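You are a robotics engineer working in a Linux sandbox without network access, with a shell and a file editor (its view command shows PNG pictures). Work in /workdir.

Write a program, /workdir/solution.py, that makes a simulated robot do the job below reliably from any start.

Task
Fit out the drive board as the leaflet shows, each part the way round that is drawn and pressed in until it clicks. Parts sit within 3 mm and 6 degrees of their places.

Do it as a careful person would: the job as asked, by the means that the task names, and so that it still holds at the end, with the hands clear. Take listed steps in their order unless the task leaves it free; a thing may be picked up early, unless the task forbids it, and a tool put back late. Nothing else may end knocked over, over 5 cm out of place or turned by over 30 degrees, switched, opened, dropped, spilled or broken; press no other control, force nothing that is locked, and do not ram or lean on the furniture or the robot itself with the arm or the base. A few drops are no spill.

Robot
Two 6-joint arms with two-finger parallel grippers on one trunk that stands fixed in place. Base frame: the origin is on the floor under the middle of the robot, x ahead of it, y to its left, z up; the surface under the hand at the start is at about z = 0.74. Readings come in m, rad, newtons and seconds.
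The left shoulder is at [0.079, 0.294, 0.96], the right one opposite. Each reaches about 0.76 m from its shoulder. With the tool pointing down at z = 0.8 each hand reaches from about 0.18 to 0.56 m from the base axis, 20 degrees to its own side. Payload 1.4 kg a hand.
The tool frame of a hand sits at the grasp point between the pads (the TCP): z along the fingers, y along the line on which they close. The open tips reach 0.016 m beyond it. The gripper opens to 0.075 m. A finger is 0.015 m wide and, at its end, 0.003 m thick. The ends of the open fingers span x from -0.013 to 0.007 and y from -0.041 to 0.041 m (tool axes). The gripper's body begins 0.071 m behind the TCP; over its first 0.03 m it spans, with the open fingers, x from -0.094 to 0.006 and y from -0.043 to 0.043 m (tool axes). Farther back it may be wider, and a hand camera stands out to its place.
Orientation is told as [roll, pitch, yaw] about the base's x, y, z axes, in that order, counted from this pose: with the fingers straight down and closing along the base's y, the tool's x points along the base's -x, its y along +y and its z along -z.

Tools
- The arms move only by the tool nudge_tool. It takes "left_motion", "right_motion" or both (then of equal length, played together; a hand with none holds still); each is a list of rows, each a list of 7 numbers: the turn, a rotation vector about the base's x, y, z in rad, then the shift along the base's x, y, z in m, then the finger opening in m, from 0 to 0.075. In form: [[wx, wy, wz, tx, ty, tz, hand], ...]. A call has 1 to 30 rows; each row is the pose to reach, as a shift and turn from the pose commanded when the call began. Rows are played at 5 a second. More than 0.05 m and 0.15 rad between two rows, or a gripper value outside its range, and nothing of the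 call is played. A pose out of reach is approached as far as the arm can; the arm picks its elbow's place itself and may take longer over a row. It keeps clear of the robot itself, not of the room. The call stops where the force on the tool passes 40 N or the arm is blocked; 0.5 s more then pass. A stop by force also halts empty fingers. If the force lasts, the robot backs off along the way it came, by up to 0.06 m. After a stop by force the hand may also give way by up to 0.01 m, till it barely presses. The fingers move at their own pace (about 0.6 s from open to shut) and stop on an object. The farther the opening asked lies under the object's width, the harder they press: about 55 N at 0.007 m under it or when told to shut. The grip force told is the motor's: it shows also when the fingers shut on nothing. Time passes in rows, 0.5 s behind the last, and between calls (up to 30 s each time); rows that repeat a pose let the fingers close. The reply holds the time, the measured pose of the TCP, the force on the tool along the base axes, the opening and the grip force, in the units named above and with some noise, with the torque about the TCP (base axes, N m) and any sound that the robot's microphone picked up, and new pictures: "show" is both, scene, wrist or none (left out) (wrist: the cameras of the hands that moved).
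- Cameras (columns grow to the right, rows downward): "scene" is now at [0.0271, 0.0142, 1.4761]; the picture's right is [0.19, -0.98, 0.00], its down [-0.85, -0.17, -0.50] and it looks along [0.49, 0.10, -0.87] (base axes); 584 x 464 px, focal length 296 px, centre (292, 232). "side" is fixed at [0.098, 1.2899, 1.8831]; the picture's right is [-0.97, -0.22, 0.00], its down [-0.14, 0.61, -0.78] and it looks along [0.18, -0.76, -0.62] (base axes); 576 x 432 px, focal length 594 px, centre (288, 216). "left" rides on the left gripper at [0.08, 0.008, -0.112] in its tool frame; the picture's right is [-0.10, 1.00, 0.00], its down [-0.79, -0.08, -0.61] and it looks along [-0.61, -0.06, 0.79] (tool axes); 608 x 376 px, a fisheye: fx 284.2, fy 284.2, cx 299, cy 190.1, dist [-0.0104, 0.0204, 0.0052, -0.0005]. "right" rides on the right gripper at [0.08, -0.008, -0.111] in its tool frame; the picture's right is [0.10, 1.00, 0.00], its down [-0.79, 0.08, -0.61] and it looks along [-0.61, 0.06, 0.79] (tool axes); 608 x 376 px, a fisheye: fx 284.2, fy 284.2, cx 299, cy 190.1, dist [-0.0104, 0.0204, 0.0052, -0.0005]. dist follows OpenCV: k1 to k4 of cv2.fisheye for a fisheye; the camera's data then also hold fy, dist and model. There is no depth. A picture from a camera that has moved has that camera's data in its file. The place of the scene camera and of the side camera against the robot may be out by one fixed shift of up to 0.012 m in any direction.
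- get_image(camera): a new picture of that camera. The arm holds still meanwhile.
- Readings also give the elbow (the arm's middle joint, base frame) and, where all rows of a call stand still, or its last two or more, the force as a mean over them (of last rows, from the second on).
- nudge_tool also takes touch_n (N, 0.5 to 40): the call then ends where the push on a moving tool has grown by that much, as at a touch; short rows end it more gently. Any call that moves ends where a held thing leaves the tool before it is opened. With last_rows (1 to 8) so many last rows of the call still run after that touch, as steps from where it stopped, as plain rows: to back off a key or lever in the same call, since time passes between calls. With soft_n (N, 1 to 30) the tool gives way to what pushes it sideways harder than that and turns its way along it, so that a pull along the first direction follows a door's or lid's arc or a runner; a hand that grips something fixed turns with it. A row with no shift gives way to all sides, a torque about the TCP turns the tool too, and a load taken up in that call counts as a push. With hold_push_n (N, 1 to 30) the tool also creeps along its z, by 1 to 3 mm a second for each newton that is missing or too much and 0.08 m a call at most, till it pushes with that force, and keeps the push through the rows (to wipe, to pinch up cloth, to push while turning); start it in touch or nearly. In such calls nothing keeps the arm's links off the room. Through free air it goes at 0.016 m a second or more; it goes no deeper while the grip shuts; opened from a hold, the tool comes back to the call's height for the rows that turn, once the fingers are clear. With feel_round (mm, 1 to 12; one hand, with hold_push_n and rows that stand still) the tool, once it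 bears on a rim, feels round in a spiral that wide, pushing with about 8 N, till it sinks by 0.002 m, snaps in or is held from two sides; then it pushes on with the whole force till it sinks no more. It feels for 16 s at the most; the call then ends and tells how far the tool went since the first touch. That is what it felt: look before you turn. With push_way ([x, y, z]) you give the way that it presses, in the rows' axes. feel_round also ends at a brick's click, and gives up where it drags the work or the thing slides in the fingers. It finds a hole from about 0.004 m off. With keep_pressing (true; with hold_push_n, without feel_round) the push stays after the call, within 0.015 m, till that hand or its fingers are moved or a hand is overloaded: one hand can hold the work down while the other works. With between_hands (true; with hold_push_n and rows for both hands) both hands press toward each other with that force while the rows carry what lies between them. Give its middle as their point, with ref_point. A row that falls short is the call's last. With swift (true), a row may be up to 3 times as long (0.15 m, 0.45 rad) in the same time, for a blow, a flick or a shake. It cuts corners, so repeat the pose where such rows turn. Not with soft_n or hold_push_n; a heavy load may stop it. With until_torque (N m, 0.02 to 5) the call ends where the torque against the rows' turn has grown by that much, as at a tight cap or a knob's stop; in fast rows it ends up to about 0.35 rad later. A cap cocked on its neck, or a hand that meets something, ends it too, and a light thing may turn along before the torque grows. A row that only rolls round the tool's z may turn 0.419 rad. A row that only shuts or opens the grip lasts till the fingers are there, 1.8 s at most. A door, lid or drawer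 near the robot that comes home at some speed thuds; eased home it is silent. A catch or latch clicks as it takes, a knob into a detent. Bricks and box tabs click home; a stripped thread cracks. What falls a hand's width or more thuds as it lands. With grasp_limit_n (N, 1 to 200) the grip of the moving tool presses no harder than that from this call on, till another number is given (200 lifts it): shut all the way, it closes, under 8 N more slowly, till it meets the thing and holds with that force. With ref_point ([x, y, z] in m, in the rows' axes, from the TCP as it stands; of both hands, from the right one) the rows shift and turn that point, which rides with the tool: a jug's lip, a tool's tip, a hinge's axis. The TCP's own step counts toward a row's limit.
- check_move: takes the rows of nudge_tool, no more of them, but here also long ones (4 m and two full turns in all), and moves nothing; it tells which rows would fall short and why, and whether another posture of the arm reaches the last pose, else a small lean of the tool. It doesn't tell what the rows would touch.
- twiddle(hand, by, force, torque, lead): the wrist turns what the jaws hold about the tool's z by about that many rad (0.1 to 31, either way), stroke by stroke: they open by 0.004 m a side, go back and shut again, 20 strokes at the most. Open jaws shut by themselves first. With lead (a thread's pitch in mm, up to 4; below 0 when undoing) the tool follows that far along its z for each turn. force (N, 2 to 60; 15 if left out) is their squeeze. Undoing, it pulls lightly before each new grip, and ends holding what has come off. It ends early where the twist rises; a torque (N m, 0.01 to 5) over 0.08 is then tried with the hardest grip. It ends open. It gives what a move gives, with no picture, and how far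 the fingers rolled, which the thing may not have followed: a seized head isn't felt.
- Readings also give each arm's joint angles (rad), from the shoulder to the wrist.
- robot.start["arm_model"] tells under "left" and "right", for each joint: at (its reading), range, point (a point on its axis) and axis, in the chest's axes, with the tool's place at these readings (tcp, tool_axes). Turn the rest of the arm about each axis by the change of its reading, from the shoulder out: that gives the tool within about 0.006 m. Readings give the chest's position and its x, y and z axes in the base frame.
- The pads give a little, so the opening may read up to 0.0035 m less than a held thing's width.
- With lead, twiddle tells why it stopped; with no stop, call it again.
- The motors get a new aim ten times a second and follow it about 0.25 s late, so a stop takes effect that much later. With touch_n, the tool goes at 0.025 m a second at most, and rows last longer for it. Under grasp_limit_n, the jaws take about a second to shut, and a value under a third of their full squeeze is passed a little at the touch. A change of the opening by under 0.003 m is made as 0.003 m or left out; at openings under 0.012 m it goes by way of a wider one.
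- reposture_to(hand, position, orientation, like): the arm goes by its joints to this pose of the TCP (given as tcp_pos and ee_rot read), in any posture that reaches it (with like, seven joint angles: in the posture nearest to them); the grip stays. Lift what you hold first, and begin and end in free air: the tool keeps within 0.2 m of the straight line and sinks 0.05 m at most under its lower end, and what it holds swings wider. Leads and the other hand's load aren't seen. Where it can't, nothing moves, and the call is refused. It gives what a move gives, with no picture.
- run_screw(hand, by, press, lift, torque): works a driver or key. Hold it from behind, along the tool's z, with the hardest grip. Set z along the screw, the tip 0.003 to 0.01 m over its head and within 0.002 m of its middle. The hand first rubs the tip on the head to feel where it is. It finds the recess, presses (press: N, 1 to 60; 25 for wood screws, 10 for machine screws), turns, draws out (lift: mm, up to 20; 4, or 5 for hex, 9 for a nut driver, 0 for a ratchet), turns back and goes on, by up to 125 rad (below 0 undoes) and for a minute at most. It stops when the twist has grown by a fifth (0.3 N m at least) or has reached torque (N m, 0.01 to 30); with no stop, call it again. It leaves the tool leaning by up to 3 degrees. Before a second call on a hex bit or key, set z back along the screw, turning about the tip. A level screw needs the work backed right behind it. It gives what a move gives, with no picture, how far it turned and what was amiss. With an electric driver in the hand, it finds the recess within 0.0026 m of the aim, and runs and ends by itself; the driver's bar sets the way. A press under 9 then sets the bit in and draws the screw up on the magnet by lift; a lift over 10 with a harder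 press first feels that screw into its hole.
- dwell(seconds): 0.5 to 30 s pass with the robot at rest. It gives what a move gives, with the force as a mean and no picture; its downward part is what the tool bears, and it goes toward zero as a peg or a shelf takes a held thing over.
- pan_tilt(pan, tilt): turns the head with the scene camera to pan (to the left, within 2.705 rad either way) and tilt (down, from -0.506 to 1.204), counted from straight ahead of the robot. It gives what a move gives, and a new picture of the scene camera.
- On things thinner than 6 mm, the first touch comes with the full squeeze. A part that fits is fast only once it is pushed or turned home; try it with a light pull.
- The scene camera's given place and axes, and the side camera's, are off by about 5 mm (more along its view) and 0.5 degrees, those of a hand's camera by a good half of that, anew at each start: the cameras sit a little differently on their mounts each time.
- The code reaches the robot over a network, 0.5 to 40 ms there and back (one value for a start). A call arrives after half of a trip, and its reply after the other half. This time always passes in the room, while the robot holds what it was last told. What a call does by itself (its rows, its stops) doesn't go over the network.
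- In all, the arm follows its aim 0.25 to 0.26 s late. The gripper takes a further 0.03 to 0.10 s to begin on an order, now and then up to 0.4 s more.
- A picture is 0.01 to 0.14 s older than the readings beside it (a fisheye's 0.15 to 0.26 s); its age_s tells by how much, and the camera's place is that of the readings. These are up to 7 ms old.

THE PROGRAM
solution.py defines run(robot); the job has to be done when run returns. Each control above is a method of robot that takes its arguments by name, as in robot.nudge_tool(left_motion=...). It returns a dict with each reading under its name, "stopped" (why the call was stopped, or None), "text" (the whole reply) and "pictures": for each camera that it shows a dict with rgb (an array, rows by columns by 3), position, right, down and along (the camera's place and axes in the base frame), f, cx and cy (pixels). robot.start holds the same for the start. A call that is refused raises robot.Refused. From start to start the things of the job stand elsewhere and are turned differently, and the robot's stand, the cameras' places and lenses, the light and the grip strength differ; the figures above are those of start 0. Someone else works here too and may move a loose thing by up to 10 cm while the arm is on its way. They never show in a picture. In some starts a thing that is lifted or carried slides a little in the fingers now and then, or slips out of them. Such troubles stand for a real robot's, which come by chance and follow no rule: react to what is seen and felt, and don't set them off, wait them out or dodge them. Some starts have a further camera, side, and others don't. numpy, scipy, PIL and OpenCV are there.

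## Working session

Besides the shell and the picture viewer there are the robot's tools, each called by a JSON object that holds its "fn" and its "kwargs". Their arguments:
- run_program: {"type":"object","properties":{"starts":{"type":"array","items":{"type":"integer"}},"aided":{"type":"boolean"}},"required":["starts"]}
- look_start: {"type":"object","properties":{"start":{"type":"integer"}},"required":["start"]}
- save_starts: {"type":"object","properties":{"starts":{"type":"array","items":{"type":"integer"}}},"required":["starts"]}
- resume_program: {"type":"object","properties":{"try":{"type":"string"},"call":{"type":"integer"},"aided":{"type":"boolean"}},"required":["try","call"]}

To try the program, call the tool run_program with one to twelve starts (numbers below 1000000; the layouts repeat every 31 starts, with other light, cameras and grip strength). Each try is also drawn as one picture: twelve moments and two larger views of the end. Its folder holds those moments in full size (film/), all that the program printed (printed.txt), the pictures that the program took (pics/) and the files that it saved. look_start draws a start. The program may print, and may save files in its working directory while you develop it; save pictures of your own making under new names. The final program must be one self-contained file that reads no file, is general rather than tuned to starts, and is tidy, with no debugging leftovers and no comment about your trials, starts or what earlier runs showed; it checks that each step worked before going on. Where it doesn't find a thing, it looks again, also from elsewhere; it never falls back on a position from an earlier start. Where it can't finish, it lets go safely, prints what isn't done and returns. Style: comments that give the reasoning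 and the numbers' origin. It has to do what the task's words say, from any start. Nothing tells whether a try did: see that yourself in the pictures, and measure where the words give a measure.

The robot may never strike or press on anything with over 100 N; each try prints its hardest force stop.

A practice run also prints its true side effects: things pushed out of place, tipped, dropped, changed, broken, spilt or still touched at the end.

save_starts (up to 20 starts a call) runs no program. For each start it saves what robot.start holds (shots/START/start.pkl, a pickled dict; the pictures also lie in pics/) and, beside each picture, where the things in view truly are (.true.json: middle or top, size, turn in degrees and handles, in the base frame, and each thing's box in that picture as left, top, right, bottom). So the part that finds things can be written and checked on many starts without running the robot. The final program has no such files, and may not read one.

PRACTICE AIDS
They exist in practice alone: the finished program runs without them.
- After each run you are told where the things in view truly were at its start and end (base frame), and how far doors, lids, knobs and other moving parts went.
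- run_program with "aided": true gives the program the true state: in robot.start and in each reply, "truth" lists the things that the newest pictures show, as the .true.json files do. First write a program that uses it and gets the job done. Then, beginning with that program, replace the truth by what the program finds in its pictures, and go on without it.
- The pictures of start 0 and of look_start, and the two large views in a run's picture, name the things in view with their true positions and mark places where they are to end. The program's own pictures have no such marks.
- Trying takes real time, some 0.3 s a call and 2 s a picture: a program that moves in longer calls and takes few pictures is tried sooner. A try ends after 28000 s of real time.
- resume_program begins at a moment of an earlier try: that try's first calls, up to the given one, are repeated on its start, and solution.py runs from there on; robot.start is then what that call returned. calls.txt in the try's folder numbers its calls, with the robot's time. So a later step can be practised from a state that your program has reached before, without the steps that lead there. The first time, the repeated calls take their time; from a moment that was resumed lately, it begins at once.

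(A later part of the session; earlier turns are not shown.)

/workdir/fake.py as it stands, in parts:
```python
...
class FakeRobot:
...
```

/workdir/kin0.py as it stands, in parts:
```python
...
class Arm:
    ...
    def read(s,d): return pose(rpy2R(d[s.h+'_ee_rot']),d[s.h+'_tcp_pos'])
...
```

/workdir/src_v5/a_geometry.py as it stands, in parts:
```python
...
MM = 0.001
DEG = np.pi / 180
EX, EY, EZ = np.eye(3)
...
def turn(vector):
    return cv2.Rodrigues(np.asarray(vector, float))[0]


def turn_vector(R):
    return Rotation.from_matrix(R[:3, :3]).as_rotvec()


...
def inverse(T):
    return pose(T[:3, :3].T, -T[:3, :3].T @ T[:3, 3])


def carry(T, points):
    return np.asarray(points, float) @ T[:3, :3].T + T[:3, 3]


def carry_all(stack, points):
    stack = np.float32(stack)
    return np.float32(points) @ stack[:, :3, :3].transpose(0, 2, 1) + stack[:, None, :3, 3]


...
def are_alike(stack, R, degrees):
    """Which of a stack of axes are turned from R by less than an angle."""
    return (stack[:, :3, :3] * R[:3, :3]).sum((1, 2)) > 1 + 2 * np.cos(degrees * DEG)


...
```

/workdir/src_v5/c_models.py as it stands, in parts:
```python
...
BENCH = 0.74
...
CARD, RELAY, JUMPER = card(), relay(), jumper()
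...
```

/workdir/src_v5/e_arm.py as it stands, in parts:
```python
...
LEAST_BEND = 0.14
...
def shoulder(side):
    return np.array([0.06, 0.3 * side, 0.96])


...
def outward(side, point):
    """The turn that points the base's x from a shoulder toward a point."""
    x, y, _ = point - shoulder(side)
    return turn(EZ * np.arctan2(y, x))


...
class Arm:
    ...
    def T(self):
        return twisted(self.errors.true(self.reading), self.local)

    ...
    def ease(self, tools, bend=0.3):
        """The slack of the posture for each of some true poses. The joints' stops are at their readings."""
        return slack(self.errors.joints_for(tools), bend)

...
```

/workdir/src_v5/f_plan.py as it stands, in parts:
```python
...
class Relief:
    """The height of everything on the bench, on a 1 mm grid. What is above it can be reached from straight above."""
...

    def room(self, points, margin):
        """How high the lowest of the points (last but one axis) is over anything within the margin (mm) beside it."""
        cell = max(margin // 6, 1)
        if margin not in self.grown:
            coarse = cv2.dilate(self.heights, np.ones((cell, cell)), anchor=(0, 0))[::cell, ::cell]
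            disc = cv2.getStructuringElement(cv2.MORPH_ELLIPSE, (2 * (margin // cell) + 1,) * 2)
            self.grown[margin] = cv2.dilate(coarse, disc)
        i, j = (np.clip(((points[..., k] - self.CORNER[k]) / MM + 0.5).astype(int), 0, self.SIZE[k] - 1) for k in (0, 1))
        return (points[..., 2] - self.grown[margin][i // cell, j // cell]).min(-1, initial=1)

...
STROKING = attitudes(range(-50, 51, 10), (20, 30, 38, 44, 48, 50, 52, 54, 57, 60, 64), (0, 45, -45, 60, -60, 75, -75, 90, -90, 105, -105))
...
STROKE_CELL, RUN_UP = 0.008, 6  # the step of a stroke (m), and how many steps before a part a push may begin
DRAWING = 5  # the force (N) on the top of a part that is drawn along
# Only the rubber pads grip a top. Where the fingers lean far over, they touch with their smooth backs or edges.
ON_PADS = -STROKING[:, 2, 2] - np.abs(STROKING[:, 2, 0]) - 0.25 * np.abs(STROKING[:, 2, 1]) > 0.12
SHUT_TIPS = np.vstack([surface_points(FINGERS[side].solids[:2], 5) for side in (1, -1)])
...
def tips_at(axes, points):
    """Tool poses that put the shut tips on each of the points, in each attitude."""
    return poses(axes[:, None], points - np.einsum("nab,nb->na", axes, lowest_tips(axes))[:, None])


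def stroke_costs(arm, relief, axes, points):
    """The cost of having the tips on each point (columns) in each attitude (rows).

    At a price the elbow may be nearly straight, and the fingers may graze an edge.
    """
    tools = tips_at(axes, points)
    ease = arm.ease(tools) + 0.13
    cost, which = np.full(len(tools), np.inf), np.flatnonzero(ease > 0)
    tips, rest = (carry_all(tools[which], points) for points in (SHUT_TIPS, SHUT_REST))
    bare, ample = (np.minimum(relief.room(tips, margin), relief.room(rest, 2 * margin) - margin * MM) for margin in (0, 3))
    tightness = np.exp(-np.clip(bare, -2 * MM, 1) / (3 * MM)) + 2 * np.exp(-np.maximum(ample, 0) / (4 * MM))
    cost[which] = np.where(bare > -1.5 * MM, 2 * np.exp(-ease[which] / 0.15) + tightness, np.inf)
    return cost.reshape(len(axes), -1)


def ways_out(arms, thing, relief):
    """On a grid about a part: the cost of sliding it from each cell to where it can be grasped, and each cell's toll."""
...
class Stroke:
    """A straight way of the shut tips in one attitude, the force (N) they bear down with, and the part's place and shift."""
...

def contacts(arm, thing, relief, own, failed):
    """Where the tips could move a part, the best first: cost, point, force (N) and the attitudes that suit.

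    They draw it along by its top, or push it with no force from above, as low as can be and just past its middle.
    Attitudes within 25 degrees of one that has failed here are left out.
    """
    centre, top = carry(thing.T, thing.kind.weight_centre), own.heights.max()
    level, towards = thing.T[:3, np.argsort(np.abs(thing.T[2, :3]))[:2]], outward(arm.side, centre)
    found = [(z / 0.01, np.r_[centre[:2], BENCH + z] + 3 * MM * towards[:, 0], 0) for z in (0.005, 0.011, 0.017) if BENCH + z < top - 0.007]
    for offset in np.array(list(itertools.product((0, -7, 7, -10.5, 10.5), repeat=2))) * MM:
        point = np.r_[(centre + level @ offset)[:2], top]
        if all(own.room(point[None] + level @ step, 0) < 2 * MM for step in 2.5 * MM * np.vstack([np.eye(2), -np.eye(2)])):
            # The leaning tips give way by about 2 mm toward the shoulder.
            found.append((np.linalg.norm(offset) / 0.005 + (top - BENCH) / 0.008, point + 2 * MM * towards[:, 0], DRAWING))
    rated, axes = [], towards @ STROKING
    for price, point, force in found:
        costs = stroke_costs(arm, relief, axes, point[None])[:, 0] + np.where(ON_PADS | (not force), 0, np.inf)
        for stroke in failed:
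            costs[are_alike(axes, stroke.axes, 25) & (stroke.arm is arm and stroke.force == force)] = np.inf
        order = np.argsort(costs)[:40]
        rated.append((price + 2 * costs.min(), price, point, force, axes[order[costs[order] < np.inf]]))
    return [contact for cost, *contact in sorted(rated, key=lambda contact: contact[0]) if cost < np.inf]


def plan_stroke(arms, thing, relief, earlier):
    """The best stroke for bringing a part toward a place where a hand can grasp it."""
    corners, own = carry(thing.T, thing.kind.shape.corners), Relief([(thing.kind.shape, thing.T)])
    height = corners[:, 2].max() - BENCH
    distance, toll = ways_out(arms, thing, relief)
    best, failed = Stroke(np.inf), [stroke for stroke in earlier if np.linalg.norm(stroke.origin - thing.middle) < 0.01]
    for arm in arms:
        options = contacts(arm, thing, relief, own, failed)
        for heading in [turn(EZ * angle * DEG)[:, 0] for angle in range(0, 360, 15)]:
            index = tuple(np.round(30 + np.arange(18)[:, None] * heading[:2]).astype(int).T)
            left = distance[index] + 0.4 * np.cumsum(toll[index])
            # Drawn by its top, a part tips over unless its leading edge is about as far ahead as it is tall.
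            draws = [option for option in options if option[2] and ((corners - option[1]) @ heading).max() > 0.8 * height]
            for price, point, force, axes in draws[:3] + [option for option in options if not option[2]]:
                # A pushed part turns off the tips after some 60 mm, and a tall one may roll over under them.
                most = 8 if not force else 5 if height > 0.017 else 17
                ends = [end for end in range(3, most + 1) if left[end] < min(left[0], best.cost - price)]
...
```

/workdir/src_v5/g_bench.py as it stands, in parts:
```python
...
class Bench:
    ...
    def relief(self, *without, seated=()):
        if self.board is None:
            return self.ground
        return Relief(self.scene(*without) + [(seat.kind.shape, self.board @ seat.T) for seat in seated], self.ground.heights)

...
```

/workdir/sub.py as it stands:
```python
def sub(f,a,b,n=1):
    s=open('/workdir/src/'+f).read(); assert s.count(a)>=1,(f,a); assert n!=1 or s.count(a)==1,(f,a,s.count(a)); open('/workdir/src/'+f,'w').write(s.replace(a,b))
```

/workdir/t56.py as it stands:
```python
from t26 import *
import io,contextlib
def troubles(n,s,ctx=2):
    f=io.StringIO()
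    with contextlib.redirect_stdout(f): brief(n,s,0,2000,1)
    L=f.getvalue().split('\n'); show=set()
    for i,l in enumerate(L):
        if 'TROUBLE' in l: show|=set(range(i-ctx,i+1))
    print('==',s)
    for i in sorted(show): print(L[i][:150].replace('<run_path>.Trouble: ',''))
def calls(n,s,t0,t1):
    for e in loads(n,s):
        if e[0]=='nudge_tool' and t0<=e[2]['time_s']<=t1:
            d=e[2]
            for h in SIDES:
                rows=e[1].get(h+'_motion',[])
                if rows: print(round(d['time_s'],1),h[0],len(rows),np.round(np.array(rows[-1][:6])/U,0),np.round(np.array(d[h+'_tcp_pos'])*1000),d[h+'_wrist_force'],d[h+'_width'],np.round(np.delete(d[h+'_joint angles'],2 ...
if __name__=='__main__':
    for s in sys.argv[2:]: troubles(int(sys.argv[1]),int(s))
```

```bash
cd /workdir && cat t40.py; cat t5.py | head -20; cat dbg.py
```

```text
from t24 import *
for layout in map(int,sys.argv[1:]):
    rb,job,b=setup(layout); costs=[]
    def take(thing,pick,aside):
        if aside or pick.cost>7.5: print(f"  {layout} take {thing.kind.name} {pick.arm.name} {'aside' if aside else ''} {pick.cost:.1f} {desc(thing.T@pick.hold)}")
        if aside:
            plan=job.plan(thing); stages,onward,_=plan.staging; thing.T=stages[onward.argmin()]
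        else:
            thing.seat=job.plan(thing).seat; thing.T=b.board@thing.seat.T; costs.append(round(pick.cost))
    def slide(thing,k):
        job.strokes.append(k); q=joints_for(k.arm.side,tips_at(k.axes[None],k.way))
        print(f"  {layout} slide {thing.kind.name} at {np.round(thing.middle[:2]*1000)} {k.arm.name} F{k.force} c{k.cost:.1f} {desc(pose(k.axes,k.way[0]))[:14]} by {np.round(k.shift[:2]*1000)} elbow {q[:,2].min()-FOREARM_BEND:.2f} after {len(costs)}"); thing.T=shifted(thing.T,k.shift)
    job.take,job.slide=take,slide; job.survey=job.complete_survey=lambda:True; t0=time.time()
    job.work(); print(layout,len(costs),costs,round(time.time()-t0),flush=True)
from dev import *
TRUE={0:(.502,.06),1:(.552,.01),2:(.502,.11),3:(.552,-.04),4:(.452,-.04),5:(.552,.01),6:(.502,.01),7:(.502,.06),8:(.552,.01),9:(.602,-.04),10:(.502,.06),11:(.602,-.04),12:(.502,.01),13:(.552,-.04),14:(.452,.01),15:(.502,.06),16:(.552,.06),17:(.452,.01),18:(.452,-.04),19:(.502,.01),20:(.452,.01),21:(.502,-.04),22:(.552,.01),23:(.502,.11),24:(.502,.01),25:(.552,-.04),26:(.552,-.04),27:(.552,-.04),28:(.502,.01),29:(.452,-.04),30:(.502,.06)}
def find_board(view):
    g=np.stack(np.meshgrid(np.arange(.3,.65,.01),np.arange(-.4,.3,.01),[BENCH]),-1).reshape(-1,3)
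    view.rgb=view.raw*np.float32(PALETTE[0]/usual_colour(view.sample(view.project(g),view.raw)))
    B=pose(p=[.5,0,BENCH+BOARD_HEIGHT])
    for reach,yaws in ((.25,[0]),(.04,np.arange(-6,7,3))):
        P=Patch(view,B[:3,3],.17,reach,size=45)
        m,s,B=max((P.slide(BOARD,twisted(B,[0,0,y*DEG,0,0,0])) for y in yaws),key=lambda r:r[1])
    return m,B
if __name__=='__main__':
  for s in range(31):
    v=View(start(s)['pictures']['scene']); t=time.time(); m,B=find_board(v)
    print(s,round(m,2),(B[:2,3]-TRUE[s])/MM,round(turn_vector(B)[2]/DEG),round(time.time()-t,1))
import traceback
U=np.array([DEG]*3+[MM]*3)
np.set_printoptions(precision=1,suppress=True,linewidth=220)
VERB=[0]
def say(level,*a):
    if level<=VERB[0]: print(*a)
    note('say',' '.join(map(str,a)),level)
def desc(t): return f"lean {np.arccos(np.clip(-t[2,2],-1,1))/DEG:.0f} az {np.arctan2(t[1,2],t[0,2])/DEG:.0f} close {np.round(t[:3,1],1)} at {np.round(t[:3,3]*1000)}"
def wrap(cls,name):
    def deco(f):
        old=getattr(cls,name); setattr(cls,name,lambda *a,**k:f(old,*a,**k))
    return deco
def now(s): return f"t{s.arms[0].reply['time_s']:.0f}"
def logview(s,arm,view,tag=''):
    note('look',tag,arm.name,view.T,arm.mount,view.rgb.mean((0,1))/view.raw.mean((0,1)),arm.load and (arm.load.kind.name,arm.load_pose),s.bench.board,[(t.kind.name,t.T) for t in s.bench.things],arm.other.T,arm.other.load and (arm.other.load.kind.name,arm.other.load_pose),view.at)
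@wrap(Arm,'picture')
def _(old,arm):
    v=old(arm); v.at=len(LOG)-1; v.arm=arm
    while LOG[v.at][0]=='note': v.at-=1
    return v
@wrap(Job,'survey')
def _(old,s):
    rv=Bench.review
    def first(b):
        for v in b.views: logview(s,v.arm,v,'survey')
        Bench.review=rv
        if not globals().get('NO_REVIEW'): rv(b)
    Bench.review=first; old(s)
@wrap(Bench,'search')
def _(old,b,kind,hints):
    r=old(b,kind,hints); n=b.lacks(kind); say(2,'  search',kind.name,n,[round(float(a),2) for a,*_ in r],[np.round(carry(T,kind.middle)*1000) for a,T,_ in r[:n]]); return r
@wrap(Job,'look')
def _(old,s,arm):
    T0=arm.T; view=old(s,arm); logview(s,arm,view)
    say(3,f"  {now(s)} look {arm.name[0]} cam {twist_between(T0,arm.T)/U if view.placed else None}"); return view
@wrap(Job,'find_load')
def _(old,s,arm,slips=()):
    watched=True; H0=arm.hold; r=old(s,arm,slips); note('held',arm.name,watched,arm.load.kind.name,arm.T,H0,arm.hold,r)
    say(2 if arm.hold is not H0 else 3,f"  {now(s)} held{'2' if watched else '1'} {twist_between(arm.T@inverse(H0),arm.load_pose)/U} {r:.2f} w{arm.opening*1000:.1f}"); return r
@wrap(Job,'refit')
def _(old,s,arm,thing):
    T=thing.T; sc=old(s,arm,thing); say(2,f'  {now(s)} refit {twist_between(T,thing.T)/U} {sc:.2f} local {arm.local/U}'); note('part',thing.kind.name,thing.T); return sc
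@wrap(Job,'grasp')
def _(old,s,arm,thing,T,number,span):
    try: old(s,arm,thing,T,number,span)
    finally: say(1,f"{now(s)} grasp {arm.name} {desc(arm.T)} w {span*1000:.1f}/{arm.opening*1000:.1f}")
@wrap(Job,'take')
def _(old,s,thing,pick,aside): say(1,f"{now(s)} take {thing.kind.name} {pick.arm.name} cost {pick.cost:.1f} {'aside' if aside else ''} at {np.round(thing.middle*1000)}"); old(s,thing,pick,aside)
@wrap(Job,'set_down')
def _(old,s,arm,T): say(1,f"{now(s)} stage {desc(T@arm.hold)}"); old(s,arm,T)
@wrap(Job,'hand_over')
def _(old,s,arm,*a): say(1,f"{now(s)} pass"); old(s,arm,*a)
@wrap(Job,'slide')
def _(old,s,thing,k): say(0,f"{now(s)} slide {thing.kind.name} at {np.round(thing.middle[:2]*1000)} {k.arm.name} F{k.force} {desc(pose(k.axes,k.way[0]))} by {np.round(k.shift[:2]*1000)}"); old(s,thing,k)
@wrap(Job,'seek')
def _(old,s,kinds): say(0,f"{now(s)} seek {[k.name for k in kinds]}"); old(s,kinds)
@wrap(Job,'post_watcher')
def _(old,s,arm,T):
    r=old(s,arm,T); say(1 if r else 0,f"  watcher {r} eye {np.round(((arm.other.T@arm.other.mount)-T)[:3,3]*1000)} {desc(arm.other.T)}"); return r
@wrap(Job,'plug')
def _(old,s,arm,seat,goal):
    s.goal=goal; say(1,f"{now(s)} plug {seat.name} {arm.name} {desc(goal@arm.hold)}"); old(s,arm,seat,goal)
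@wrap(Job,'line_up')
def _(old,s,arm,goal,*a):
    n=len(LOG); r=old(s,arm,goal,*a); say(1,f"  lined {twist_between(goal,arm.load_pose)/U} looks {sum(e[0]=='note' and e[1][0]=='look' for e in LOG[n:])}"); return r
@wrap(Job,'let_go')
def _(old,s,arm,T):
    say(2,f"  let go at {twist_between(T,arm.load_pose)/U}")
    return old(s,arm,T)
@wrap(Job,'recover')
def _(old,s):
    say(1,f"{now(s)} TROUBLE {traceback.format_exc()[-200:]}"); old(s)
@wrap(Arm,'press')
def _(old,arm,home,point,forces,rocks):
    n=len(LOG); H=arm.reading_for(home); z0=twist_between(H,arm.reading)/U; old(arm,home,point,forces,rocks); txt=f'  press {arm.clicked} from {z0}'
    for e in LOG[n:]:
        if e[0]=='nudge_tool':
            d=e[2]; T=pose(Rotation.from_euler("xyz",d[arm.name+"_ee_rot"]).as_matrix()@DOWN,d[arm.name+'_tcp_pos'])
            txt+=f"\n     {twist_between(H,T)/U} F{np.array(d[arm.name+'_wrist_force'])} {d.get('heard') or ''} {d['stopped'] or ''}"
    say(2,txt)
    if not arm.clicked: say(0,f"t{arm.reply['time_s']:.0f} no click {arm.load.kind.name}")
@wrap(Arm,'play')
def _(old,arm,*a,**k):
    old(arm,*a,**k); d=arm.reply
    if 'out of reach' in d['text']: say(0 if 'meet' in d['text'] else 1,f"  !! t{d['time_s']:.0f} {arm.name} {d['text'][d['text'].index('out of reach')+44:][:60]}")
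    if d['stopped'] or (d.get('heard') and 'snap' not in str(d['heard'])): say(0,f"  !! t{d['time_s']:.0f} {arm.name} {str(d['stopped'])[:90]} heard {d.get('heard')}")
real_run=run
def run(robot):
    try: real_run(Recorder(robot))
    except Cut: print('CUT')
    except Exception: print(traceback.format_exc()[-900:])
    finally: dump(); print(f'cpu {time.process_time():.0f}')
```

```bash
cd /workdir && cat > t61.py <<'E'
# far parts of all layouts: position, distance behind the board, distance from the nearer shoulder
from t24 import *
for layout in range(31):
    rb=FakeRobot(layout); B=rb.B
    out=[]
    for t in rb.things:
        if not t.kind.grips: continue
        m=carry(t.T,t.kind.middle); d=min(np.linalg.norm((m-shoulder(s))[:2]) for s in (1,-1)); p=carry(inverse(B),m)
        if d>0.62: out.append(f"{t.kind.name[:8]} ({m[0]*1000:.0f},{m[1]*1000:.0f}) r{d*1000:.0f} b({p[0]*1000-95.7:.0f},{p[1]*1000:.0f})")
    card=next(t for t in rb.things if t.kind is CARD)
    print(layout,np.round(B[:2,3]*1000),'card',np.round(card.T[:2,3]*1000),round(turn_vector(card.T)[2]/DEG),'|',' ; '.join(out))
E
python3 t61.py
```

```text
fake lacks card stand
0 [502.  60.] card [ 572. -189.] -27 | 
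fake lacks fuse holder
fake lacks card stand
1 [552.  10.] card [ 623. -206.] 22 | purple d (734,214) r679 b(86,204)
2 [502. 110.] card [ 515. -106.] -2 | 
fake lacks card stand
3 [552. -40.] card [ 674. -210.] -31 | blue fus (678,65) r661 b(30,105) ; loop jum (719,165) r673 b(71,205)
4 [452. -40.] card [ 490. -266.] 9 | 
fake lacks scrap tray
fake lacks fuse holder
fake lacks card stand
5 [552.  10.] card [ 657. -239.] 0 | green fu (717,213) r663 b(69,203) ; relay (667,66) r651 b(19,56)
6 [502.  10.] card [ 566. -207.] 0 | 
fake lacks fuse holder
fake lacks card stand
7 [502.  60.] card [ 597. -177.] 32 | 
fake lacks card stand
8 [552.  10.] card [ 624. -202.] 0 | purple d (686,-119) r652 b(38,-129)
fake lacks scrap tray
fake lacks fuse holder
9 [602. -40.] card [ 606. -244.] -10 | yellow f (755,168) r707 b(57,208) ; green fu (722,98) r692 b(24,138) ; relay (719,28) r713 b(21,68)
10 [502.  60.] card [ 615. -155.] -8 | relay (632,47) r625 b(34,-13)
fake lacks scrap tray
fake lacks fuse holder
fake lacks card stand
11 [602. -40.] card [ 707. -277.] 30 | processo (705,-278) r645 b(7,-238) ; yellow f (723,-10) r724 b(25,30) ; green fu (717,200) r665 b(19,240)
fake lacks card stand
12 [502.  10.] card [ 622. -231.] 0 | 
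fake lacks scrap tray
fake lacks card stand
13 [552. -40.] card [ 656. -283.] -23 | blue fus (720,134) r681 b(72,174)
14 [452.  10.] card [ 535. -220.] 34 | 
fake lacks scrap tray
fake lacks card stand
15 [502.  60.] card [ 550. -191.] -9 | 
16 [552.  60.] card [ 596. -151.] 23 | relay (677,-1) r686 b(29,-61)
17 [452.  10.] card [ 459. -191.] -20 | 
fake lacks scrap tray
fake lacks card stand
18 [452. -40.] card [ 532. -250.] 2 | 
fake lacks scrap tray
19 [502.  10.] card [ 492. -193.] -5 | 
20 [452.  10.] card [ 510. -227.] -15 | 
fake lacks fuse holder
fake lacks card stand
21 [502. -40.] card [ 547. -291.] -21 | 
22 [552.  10.] card [ 644. -194.] 25 | yellow f (678,-109) r647 b(30,-119) ; relay (740,-258) r681 b(92,-268)
fake lacks scrap tray
fake lacks fuse holder
fake lacks card stand
23 [502. 110.] card [578. -98.] 2 | relay (633,60) r621 b(35,-50)
fake lacks scrap tray
fake lacks card stand
24 [502.  10.] card [ 574. -233.] -26 | blue fus (640,-12) r648 b(42,-22)
fake lacks scrap tray
25 [552. -40.] card [ 522. -286.] -4 | loop jum (683,-17) r684 b(35,23)
fake lacks fuse holder
fake lacks card stand
26 [552. -40.] card [ 628. -295.] 0 | green fu (693,170) r646 b(45,210)
fake lacks card stand
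27 [552. -40.] card [ 651. -236.] -35 | blue fus (683,-69) r664 b(35,-29)
fake lacks card stand
28 [502.  10.] card [ 622. -148.] -22 | red driv (636,-49) r628 b(38,-59)
fake lacks scrap tray
29 [452. -40.] card [ 508. -258.] -20 | 
fake lacks scrap tray
fake lacks fuse holder
30 [502.  60.] card [ 515. -143.] 9 | 
```

```bash
cd /workdir && cat > t62.py <<'E'
import t24,sys
from t24 import *
g=plan_stroke.__globals__
old=g['contacts']
g['contacts']=lambda *a:[c for c in old(*a) if not c[2]]
src=open('t40.py').read().replace('from t24 import *','')
exec(src)
E
(python3 t62.py 3 5 9 11 > /tmp/a.txt 2>&1 &  python3 t62.py 16 22 25 27 > /tmp/b.txt 2>&1; wait); grep -v "fake lacks" /tmp/a.txt /tmp/b.txt | cut -c12-190 | uniq
```

```text
Still running in the background as job /tmp/bash_jobs.1000/574dbdbd20ea (pid 9405).
```

```bash
cat /tmp/bash_jobs.1000/574dbdbd20ea/stdout
```

```text
Trying again: the blue fuse is out of reach
3 9 [3, 1, 1, 1, 1, 1, 1, 5, 4] 372
  5 slide relay at [667.  66.] left F0 c6.4 lean 38 az -41 by [12. 46.] elbow 0.58 after 0
  5 take relay left aside 8.1 lean 42 az -15 close [0.3 1.  0. ] at [674. 114. 763.]
  5 take blue fuse left  9.7 lean 30 az -23 close [ 0.3  0.9 -0. ] at [638. 170. 763.]
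  5 take green fuse left  8.2 lean 48 az -31 close [ 0.5  0.9 -0. ] at [711. 217. 760.]
5 13 [4, 1, 1, 1, 2, 2, 3, 10, 8, 3, 1, 3, 4] 56
  9 slide relay at [719.  28.] left F0 c34.9 lean 52 az -43 by [ 10. -39.] elbow 0.26 after 0
  9 slide relay at [729. -11.] right F0 c31.6 lean 54 az 43  by [ 17. -62.] elbow 0.27 after 0
  9 slide relay at [746. -72.] right F0 c22.6 lean 57 az 28  by [ -0. -64.] elbow 0.25 after 0
  9 slide relay at [ 746. -136.] right F0 c13.6 lean 50 az 43  by [-17. -62.] elbow 0.24 after 0
  9 slide relay at [ 729. -198.] right F0 c3.4 lean 54 az 38  by [-12. -21.] elbow 0.47 after 0
Trying again: the yellow fuse is out of reach
Trying again: the green fuse is out of reach
Trying again: the yellow fuse is out of reach
9 8 [5, 2, 3, 2, 2, 3, 5, 4] 459
Trying again: the yellow fuse is out of reach
  11 take green fuse left  11.7 lean 48 az 16 close [-0.2  1.   0. ] at [711. 198. 760.]
Trying again: the yellow fuse is out of reach
11 9 [5, 2, 3, 5, 2, 2, 5, 4, 12] 73
  16 slide relay at [677.  -1.] right F0 c11.8 lean 44 az 56  by [ 17. -62.] elbow 0.36 after 0
  16 take blue fuse left  8.4 lean 40 az -0 close [0. 1. 0.] at [615. 279. 762.]
16 13 [6, 1, 1, 2, 2, 2, 5, 8, 6, 3, 3, 5, 5] 63
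Trying again: the yellow fuse is out of reach
22 9 [4, 1, 1, 4, 2, 3, 4, 4, 4] 109
  25 slide loop jumper at [683. -17.] right F0 c16.2 lean 48 az 44  by [ 0. 64.] elbow 0.44 after 0
  25 take loop jumper left  11.8 lean 48 az -30 close [ 0.5  0.9 -0. ] at [682.  48. 761.]
25 13 [3, 1, 1, 5, 1, 2, 4, 3, 3, 3, 3, 4, 12] 27
Trying again: the blue fuse is out of reach
27 9 [3, 1, 5, 4, 2, 1, 4, 3, 3] 77
```

```bash
cd /workdir && python3 -c "
from t56 import *
calls(17,40,806,815)
print()
calls(17,56,88,99)
print()
calls(17,56,100,200)
" 2>&1 | cut -c1-200 | head -70
```

```text
806.5 r 23 [  33.  -45.  -37.  454.  456. -186.] [700. -18. 814.] [-12.5, -4.8, 3.3] 0.0 [0.38 1.23 0.93 0.07 1.69 1.57]  
807.2 r 1 [0. 0. 0. 0. 0. 0.] [700. -18. 814.] [-4.6, -1.9, 1.7] 0.0 [0.38 1.23 0.93 0.07 1.69 1.57]  
808.8 r 4 [  0.   1.  -0.   0.  -0. -26.] [701. -19. 790.] [3.7, 2.2, -0.2] 0.0 [0.38 1.28 0.92 0.04 1.69 1.58]  
809.5 r 1 [ 0.  0. -0.  0.  1. -1.] [701. -18. 789.] [-8.9, -4.1, 1.3] 0.0 [0.38 1.29 0.91 0.04 1.69 1.58]  
810.6 r 3 [ 0.  0. -0.  0.  0. -5.] [702. -18. 785.] [-7.2, -3.0, 2.2] 0.0 [0.38 1.3  0.9  0.04 1.69 1.6 ]  
812.4 r 6 [ 0. -0.  0. 10. 40.  1.] [723.  24. 807.] [-7.9, -5.1, 6.6] 0.0 [0.43 1.49 0.48 0.19 1.73 1.64]  
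814.3 r 7 [ 3. -4. -1.  9.  1. 52.] [719.  22. 833.] [2.7, 1.1, -0.4] 0.0 [0.43 1.4  0.57 0.21 1.73 1.64]  

89.5 r 4 [  0.  -0.  -1.   7.  -2. -25.] [685. -19. 796.] [-10.6, -4.8, 1.8] 0.0 [0.4  1.29 0.75 0.37 1.74 1.61]  
90.2 r 1 [-0.  0.  0. -2.  0. -1.] [682. -20. 791.] [11.4, 5.3, -3.2] 0.0 [0.4  1.29 0.77 0.36 1.74 1.61]  
91.1 r 1 [ 0. -0.  0.  1.  1.  3.] [684. -18. 797.] [-1.2, -1.4, 2.0] 0.0 [0.4  1.28 0.76 0.36 1.74 1.61]  
91.8 r 1 [-0.  0.  0. -0. -0. -2.] [683. -20. 795.] [-7.5, -2.8, 1.5] 0.0 [0.4  1.28 0.76 0.37 1.73 1.61]  
94.2 r 9 [ -3.   5.   0. -16.  -8. -26.] [678. -22. 785.] [2.3, 1.8, 5.2] 0.0 [0.4  1.29 0.78 0.37 1.73 1.6 ]  
96.6 r 9 [ -0.  -0.  -0.   0. -65.   0.] [671. -90. 773.] [7.0, 2.8, -0.9] 0.0 [0.29 1.16 1.05 0.24 1.67 1.51]  
98.2 r 5 [ 1. -1. -0. -1.  0. 34.] [666. -91. 800.] [-3.5, -0.9, -0.5] 0.0 [0.29 1.09 1.08 0.29 1.67 1.51]  

101.5 r 8 [ 24.  38. -11. -75. -26. -12.] [ 592. -119.  859.] [-7.3, -0.6, 0.4] 0.0751 [0.15 1.13 0.7  1.16 1.2  1.78]  
102.2 r 1 [0. 0. 0. 0. 0. 0.] [ 592. -119.  859.] [-6.8, -0.9, 0.4] 0.0751 [0.15 1.13 0.7  1.16 1.2  1.78]  
106.3 r 15 [-20. -25.  81. -50. -12. -30.] [ 542. -130.  829.] [-10.9, -2.7, 0.1] 0.0751 [0.27 1.14 0.68 1.17 1.46 0.4 ]  
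109.8 r 15 [-24.  -9.  83.  30. -25.   7.] [ 572. -156.  834.] [8.0, 3.4, 1.3] 0.0751 [ 0.39  1.12  0.72  1.12  1.7  -0.99]  
112.5 r 10 [-21.   2.  51.  32.  28.  22.] [ 604. -128.  857.] [-11.0, -5.8, 0.1] 0.0751 [ 0.46  1.11  0.72  1.12  1.87 -1.87]  
113.2 r 1 [0. 0. 0. 0. 0. 0.] [ 605. -128.  859.] [-6.0, -2.5, -0.3] 0.0751 [ 0.46  1.11  0.71  1.12  1.87 -1.87]  
127.5 r 10 [ 51.  -8. -19.  74. 116. -42.] [679. -11. 814.] [-3.6, -1.5, -2.8] 0.0 [ 0.44  1.34  0.52  0.55  1.33 -1.29]  
128.3 r 1 [0. 0. 0. 0. 0. 0.] [679. -11. 815.] [-3.9, -1.8, -2.9] 0.0 [ 0.44  1.34  0.52  0.55  1.33 -1.29]  
138.7 r 5 [ 6. -6. 30.  1. -8.  1.] [671. -18. 786.] [-4.7, -1.8, -0.9] 0.0 [ 0.4   1.39  0.52  0.6   1.17 -1.48] stopped in row 3 (right hand): the force on the tool passed its limit at 40 N (the rea
147.5 r 2 [ -0.   0.  -0. -10.  -5.  51.] [658. -22. 836.] [12.4, 4.4, -0.3] 0.0 [ 0.4   1.22  0.65  0.65  1.17 -1.48]  
150.7 r 13 [ 38.  40. -69.  -3. -11. -12.] [660. -33. 831.] [14.0, 4.8, -1.2] 0.0 [0.35 1.26 0.61 0.5  1.3  0.06]  
153.2 r 9 [ 27.  18. -34.  25.  13. -13.] [688. -18. 823.] [-10.9, -3.5, 2.2] 0.0 [0.32 1.37 0.52 0.39 1.34 0.87]  
153.9 r 1 [0. 0. 0. 0. 0. 0.] [686. -19. 820.] [-12.0, -4.6, 1.4] 0.0 [0.32 1.38 0.52 0.4  1.34 0.87]  
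159.4 r 23 [ -26.   39.  -12. -436. -468.  176.] [ 251. -487.  996.] [3.4, -1.8, 1.0] 0.0 [-0.78  0.07  1.68  1.31  1.54 -0.12]  
163.2 l 15 [  12.  -12.  -87.  276. -143.  -69.] [545. 317. 934.] [6.5, 0.1, 1.1] 0.0751 [ 0.04  0.7   1.07  1.08  1.58 -0.9 ]  
166.2 l 12 [  11.  -15.  -64.   71. -306.  -74.] [615.  10. 860.] [-14.2, 7.3, -0.5] 0.0751 [ 0.56  1.14  0.67  0.84  1.58 -1.54]  
166.9 l 1 [0. 0. 0. 0. 0. 0.] [615.  10. 860.] [-6.3, 3.4, -0.9] 0.0751 [ 0.56  1.14  0.67  0.84  1.58 -1.54]  
168.3 l 3 [ -0.   0. -15.  10.  17.   1.] [625.  27. 858.] [0.7, -1.5, -1.0] 0.0751 [ 0.48  1.08  0.79  0.8   1.42 -1.84]  
169.1 l 1 [0. 0. 0. 0. 0. 0.] [625.  28. 858.] [4.3, -2.0, -0.3] 0.0751 [ 0.48  1.08  0.79  0.8   1.42 -1.84]  
182.6 l 14 [ -11.   25.   86. -140.  338.   85.] [488. 365. 945.] [5.3, 1.2, 0.5] 0.0751 [-0.1   0.56  1.24  1.14  1.5  -0.88]  
185.8 l 13 [  -6.   15.   79. -233.   71.   54.] [253. 436. 999.] [5.0, 3.1, 2.7] 0.0751 [-0.62  0.07  1.68  1.43  1.56 -0.02]  
189.9 r 17 [ -28.  -27.   80.  421.  274. -125.] [ 671. -213.  871.] [-2.3, -0.6, 0.9] 0.0 [ 0.21  1.02  0.86  0.6   1.67 -0.64]  
191.9 r 7 [ -5. -12.  23.   8. 207. -55.] [679.  -6. 813.] [-12.7, -7.0, 1.3] 0.0 [ 0.52  1.35  0.58  0.38  1.72 -0.81]  
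192.6 r 1 [0. 0. 0. 0. 0. 0.] [680.  -6. 815.] [-8.2, -5.2, 0.6] 0.0 [ 0.52  1.35  0.57  0.38  1.72 -0.81]  
```

```bash
cd /workdir && cat > ed1.py <<'E'
from sub import sub
sub('src/f_plan.py','''    def room(self, points, margin):
        """How high the lowest of the points (last but one axis) is over anything within the margin (mm) beside it."""''','''    def room(self, points, margin, bench=True):
        """How high the lowest of the points (last but one axis) is over anything within the margin (mm) beside it."""''')
sub('src/f_plan.py','''        return (points[..., 2] - self.grown[margin][i // cell, j // cell]).min(-1, initial=1)''','''        below = self.grown[margin][i // cell, j // cell]
        return (points[..., 2] - (below if bench else below * (below > BENCH + MM))).min(-1, initial=1)''')
sub('src/f_plan.py','''DRAWING = 5  # the force (N) on the top of a part that is drawn along
''','''# The force (N) with which the tips bear down: on the top of a part that they draw along, and beside one that they push,
# where it only keeps them as low as they can get.
DRAWING, PUSHING = 5, 1
''')
sub('src/f_plan.py','''    ease = arm.ease(tools) + 0.13
''','''    ease = arm.ease(tools, 1.3 * LEAST_BEND)
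''')
sub('src/f_plan.py','''    bare, ample = (np.minimum(relief.room(tips, margin), relief.room(rest, 2 * margin) - margin * MM) for margin in (0, 3))
''','''    bare, ample = (np.minimum(relief.room(tips, m, bench=False), relief.room(rest, 2 * m) - m * MM) for m in (0, 3))
''')
s=open('src/f_plan.py').read()
i=s.index('def contacts(')
s=s[:i]+'''def contacts(arm, thing, relief, own, failed):
    """Where the tips could move a part, the best first: the point, the force, some attitudes and a price for each.

    They push it from the side, as low as can be and just past its middle, or draw it along by its top.
    """
    centre, top = carry(thing.T, thing.kind.weight_centre), own.heights.max()
    level, towards = thing.T[:3, np.argsort(np.abs(thing.T[2, :3]))[:2]], outward(arm.side, centre)
    found = [(2 * z / (top - BENCH), np.r_[centre[:2], BENCH + z] + 3 * MM * towards[:, 0], PUSHING)
             for z in (0.001, 0.005, 0.011, 0.017) if BENCH + z < top - 0.004]
    for offset in np.array(list(itertools.product((0, -7, 7, -10.5, 10.5), repeat=2))) * MM:
        point = np.r_[(centre + level @ offset)[:2], top]
        if all(own.room(point[None] + level @ step, 0) < 2 * MM for step in 2.5 * MM * np.vstack([np.eye(2), -np.eye(2)])):
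            # The leaning tips give way by about 2 mm toward the shoulder.
            found.append((np.linalg.norm(offset) / 0.005 + (top - BENCH) / 0.005, point + 2 * MM * towards[:, 0], DRAWING))
    rated, axes = [], towards @ STROKING
    for price, point, force in found:
        prices = price + np.where(ON_PADS | (force == PUSHING), 0, np.inf)
        for stroke in failed:
            if stroke.force == force:
                prices += 1 + 3 * (stroke.arm is arm) * are_alike(axes, stroke.axes, 25)
        costs = prices + 2 * stroke_costs(arm, relief, axes, point[None])[:, 0]
        order = np.argsort(costs)[:min(40, np.isfinite(costs).sum())]
        rated.append((costs.min(), point, force, axes[order], prices[order]))
    return [contact for cost, *contact in sorted(rated, key=lambda contact: contact[0]) if cost < np.inf]


def plan_stroke(arms, thing, relief, earlier):
    """The best stroke for bringing a part toward a place where a hand can grasp it."""
    corners, own = carry(thing.T, thing.kind.shape.corners), Relief([(thing.kind.shape, thing.T)])
    height = corners[:, 2].max() - BENCH
    distance, toll = ways_out(arms, thing, relief)
    best, failed = Stroke(np.inf), [stroke for stroke in earlier if np.linalg.norm(stroke.origin - thing.middle) < 0.012]
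    for arm in arms:
        options = contacts(arm, thing, relief, own, failed)
        for heading in [turn(EZ * angle * DEG)[:, 0] for angle in range(0, 360, 15)]:
            index = tuple(np.round(30 + np.arange(18)[:, None] * heading[:2]).astype(int).T)
            left = distance[index] + 0.4 * np.cumsum(toll[index])
            # Drawn by its top, a part tips over unless its leading edge is about as far ahead as it is tall.
            draws = [option for option in options if option[1] == DRAWING and ((corners - option[0]) @ heading).max() > 0.8 * height]
            for point, force, axes, prices in [option for option in options if option[1] == PUSHING] + draws[:3]:
                # A pushed part turns off the tips after some 60 mm. A drawn one stays behind every other time.
                pushes = force == PUSHING
                most, likely = (8, left) if pushes else (5 if height > 0.017 else 17, (left + left[0]) / 2)
                ends = [end for end in range(3, most + 1) if likely[end] < min(left[0], best.cost - prices.min())]
                if not ends:
                    continue
                way = point + STROKE_CELL * np.arange(-RUN_UP * pushes, ends[-1] + 1)[:, None] * heading
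                costs, firsts = stroke_costs(arm, relief, axes, way), np.zeros(len(axes), int)
                if pushes:
                    # The tips come down at the last place before the part that is clear of it.
                    tips = carry_all(tips_at(axes, way[:RUN_UP]), SHUT_TIPS)
                    clear = own.room(tips, 4, bench=False).reshape(len(axes), -1) > 2 * MM
                    firsts = np.where(clear, np.arange(RUN_UP), 0).max(1)
                    costs[~clear.any(1)] = np.inf
                for k, end in itertools.product(range(len(axes)), ends):
                    span = slice(firsts[k], firsts[k] + end + 1 + pushes)
                    cost = costs[k, span].max() + costs[k, span].mean() + likely[end] + prices[k]
                    if cost < best.cost:
                        best = Stroke(cost, arm, axes[k], way[span], force, thing.middle, end * STROKE_CELL * heading)
    return best
'''
open('src/f_plan.py','w').write(s)
E
python3 ed1.py && (timeout 560 python3 t40.py 3 5 9 > /tmp/a.txt 2>&1 &  timeout 560 python3 t40.py 16 22 25 27 11 > /tmp/b.txt 2>&1; wait); cat /tmp/a.txt /tmp/b.txt | grep -v "fake lacks" | cut -c1-170 | uniq
```

```text
Trying again: the blue fuse is out of reach
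3 9 [3, 1, 1, 1, 1, 1, 1, 5, 4] 372
  5 slide relay at [667.  66.] left F0 c6.4 lean 38 az -41 by [12. 46.] elbow 0.58 after 0
  5 take relay left aside 8.1 lean 42 az -15 close [0.3 1.  0. ] at [674. 114. 763.]
  5 take blue fuse left  9.7 lean 30 az -23 close [ 0.3  0.9 -0. ] at [638. 170. 763.]
  5 take green fuse left  8.2 lean 48 az -31 close [ 0.5  0.9 -0. ] at [711. 217. 760.]
5 13 [4, 1, 1, 1, 2, 2, 3, 10, 8, 3, 1, 3, 4] 56
  9 slide relay at [719.  28.] left F0 c34.9 lean 52 az -43 by [ 10. -39.] elbow 0.26 after 0
  9 slide relay at [729. -11.] right F0 c31.6 lean 54 az 43  by [ 17. -62.] elbow 0.27 after 0
  9 slide relay at [746. -72.] right F0 c22.6 lean 57 az 28  by [ -0. -64.] elbow 0.25 after 0
  9 slide relay at [ 746. -136.] right F0 c13.6 lean 50 az 43  by [-17. -62.] elbow 0.24 after 0
  9 slide relay at [ 729. -198.] right F0 c3.4 lean 54 az 38  by [-12. -21.] elbow 0.47 after 0
Trying again: the yellow fuse is out of reach
Trying again: the green fuse is out of reach
Trying again: the yellow fuse is out of reach
9 8 [5, 2, 3, 2, 2, 3, 5, 4] 459
Trying again: the yellow fuse is out of reach
  11 take green fuse left  11.7 lean 48 az 16 close [-0.2  1.   0. ] at [711. 198. 760.]
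Trying again: the yellow fuse is out of reach
11 9 [5, 2, 3, 5, 2, 2, 5, 4, 12] 73
  16 slide relay at [677.  -1.] right F0 c11.8 lean 44 az 56  by [ 17. -62.] elbow 0.36 after 0
  16 take blue fuse left  8.4 lean 40 az -0 close [0. 1. 0.] at [615. 279. 762.]
16 13 [6, 1, 1, 2, 2, 2, 5, 8, 6, 3, 3, 5, 5] 63
Trying again: the yellow fuse is out of reach
22 9 [4, 1, 1, 4, 2, 3, 4, 4, 4] 109
  25 slide loop jumper at [683. -17.] right F0 c16.2 lean 48 az 44  by [ 0. 64.] elbow 0.44 after 0
  25 take loop jumper left  11.8 lean 48 az -30 close [ 0.5  0.9 -0. ] at [682.  48. 761.]
25 13 [3, 1, 1, 5, 1, 2, 4, 3, 3, 3, 3, 4, 12] 27
Trying again: the blue fuse is out of reach
27 9 [3, 1, 5, 4, 2, 1, 4, 3, 3] 77Traceback (most recent call last):
  File "/workdir/ed1.py", line 2, in <module>
    sub('src/f_plan.py','''    def room(self, points, margin):
    ~~~^^^^^^^^^^^^^^^^^^^^^^^^^^^^^^^^^^^^^^^^^^^^^^^^^^^^^^^
            """How high the lowest of the points (last but one axis) is over anything within the margin (mm) beside it."""''','''    def room(self, points, margin, bench=True):
            ^^^^^^^^^^^^^^^^^^^^^^^^^^^^^^^^^^^^^^^^^^^^^^^^^^^^^^^^^^^^^^^^^^^^^^^^^^^^^^^^^^^^^^^^^^^^^^^^^^^^^^^^^^^^^^^^^^^^^^^^^^^^^^^^^^^^^^^^^^^^^^^^^^^^^^^^^^^^^^^^^^^^
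            """How high the lowest of the points (last but one axis) is over anything within the margin (mm) beside it."""''')
            ^^^^^^^^^^^^^^^^^^^^^^^^^^^^^^^^^^^^^^^^^^^^^^^^^^^^^^^^^^^^^^^^^^^^^^^^^^^^^^^^^^^^^^^^^^^^^^^^^^^^^^^^^^^^^^^^^^
  File "/workdir/sub.py", line 2, in sub
    s=open('/workdir/src/'+f).read(); assert s.count(a)>=1,(f,a); assert n!=1 or s.count(a)==1,(f,a,s.count(a)); open('/workdir/src/'+f,'w').write(s.replace(a,b))
      ~~~~^^^^^^^^^^^^^^^^^^^
FileNotFoundError: [Errno 2] No such file or directory: '/workdir/src/src/f_plan.py'
```

```bash
cd /workdir && sed -i "s#sub('src/#sub('#" ed1.py && python3 ed1.py && (timeout 560 python3 t40.py 3 5 9 > /tmp/a.txt 2>&1 &  timeout 560 python3 t40.py 16 22 25 27 11 > /tmp/b.txt 2>&1; wait; cat /tmp/a.txt /tmp/b.txt | grep -v "fake lacks" | cut -c1-170 | uniq)
```

```text
  3 slide blue fuse at [678.  65.] left F1 c5.2 lean 48 az -61 by [ 0. 48.] elbow 0.43 after 0
  3 take blue fuse left  12.2 lean 48 az -50 close [0.8 0.6 0. ] at [673. 118. 760.]
  3 take loop jumper left  10.9 lean 48 az -27 close [0.5 0.9 0. ] at [708. 170. 758.]
3 13 [3, 1, 1, 1, 1, 1, 1, 12, 5, 4, 4, 3, 11] 57
  5 slide relay at [667.  66.] left F1 c5.9 lean 38 az -41 by [12. 46.] elbow 0.58 after 0
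  5 take relay left aside 8.1 lean 42 az -15 close [0.3 1.  0. ] at [674. 114. 763.]
  5 take blue fuse left  9.7 lean 30 az -23 close [ 0.3  0.9 -0. ] at [638. 170. 763.]
  5 take green fuse left  8.2 lean 48 az -31 close [ 0.5  0.9 -0. ] at [711. 217. 760.]
5 13 [4, 1, 1, 1, 2, 2, 3, 10, 8, 3, 1, 3, 4] 50
  9 slide yellow fuse at [755. 168.] left F1 c4.4 lean 57 az -30 by [-28.  28.] elbow 0.40 after 0
  9 slide green fuse at [722.  98.] left F1 c5.8 lean 54 az -27 by [-12.  21.] elbow 0.25 after 0
  9 take green fuse left aside 10.0 lean 52 az -50 close [0.8 0.6 0. ] at [700. 131. 759.]
  9 slide relay at [719.  28.] left F1 c17.6 lean 52 az -33 by [17. 62.] elbow 0.42 after 0
  9 slide relay at [736.  90.] left F1 c7.2 lean 54 az -38 by [-14.  54.] elbow 0.42 after 0
  9 take relay left aside 7.7 lean 48 az -10 close [ 0.2  1.  -0. ] at [714. 145. 761.]
  9 take yellow fuse left  9.3 lean 48 az 10 close [-0.1  1.   0. ] at [720. 195. 760.]
9 13 [5, 2, 3, 2, 2, 3, 5, 4, 4, 9, 1, 4, 5] 112
  16 slide relay at [677.  -1.] right F1 c11.4 lean 44 az 56  by [ 17. -62.] elbow 0.36 after 0
  16 take blue fuse left  8.4 lean 40 az -0 close [0. 1. 0.] at [615. 279. 762.]
16 13 [6, 1, 1, 2, 2, 2, 5, 8, 6, 3, 3, 5, 5] 61
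  22 slide yellow fuse at [ 678. -109.] right F5 c9.1 lean 38 az 28  by [  8. -31.] elbow 0.50 after 0
  22 take yellow fuse right  10.5 lean 50 az 56 close [-0.8  0.6 -0. ] at [ 682. -146.  758.]
  22 take relay right  10.3 lean 54 az 21 close [-0.4  0.9  0. ] at [ 740. -258.  768.]
22 13 [4, 1, 1, 4, 2, 3, 4, 4, 4, 11, 3, 10, 4] 37
  25 slide loop jumper at [683. -17.] left F5 c14.6 lean 48 az -47 by [  0. 120.] elbow 0.43 after 0
25 13 [3, 1, 1, 5, 1, 2, 4, 3, 3, 3, 3, 4, 7] 26
  27 slide blue fuse at [683. -69.] right F1 c12.2 lean 38 az 11  by [ -0. -64.] elbow 0.33 after 0
  27 slide blue fuse at [ 683. -133.] right F1 c20.1 lean 30 az 25  by [ 17. -62.] elbow 0.34 after 0
  27 take blue fuse right  8.9 lean 48 az 31 close [-0.5  0.9  0. ] at [ 694. -198.  760.]
27 13 [3, 1, 5, 4, 2, 1, 4, 9, 3, 3, 3, 4, 3] 26
  11 slide yellow fuse at [723. -10.] left F5 c25.2 lean 52 az -15 by [  0. 136.] elbow 0.27 after 0
  11 take green fuse left  11.7 lean 48 az 16 close [-0.2  1.   0. ] at [711. 198. 760.]
  11 take yellow fuse left  11.5 lean 50 az -3 close [ 0.1  1.  -0. ] at [716. 126. 758.]
  11 slide loop jumper at [554. 104.] left F5 c7.9 lean 38 az -32 by [ 6. 23.] elbow 1.41 after 12
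11 13 [5, 2, 3, 5, 2, 2, 5, 4, 12, 12, 4, 6, 4] 31
```

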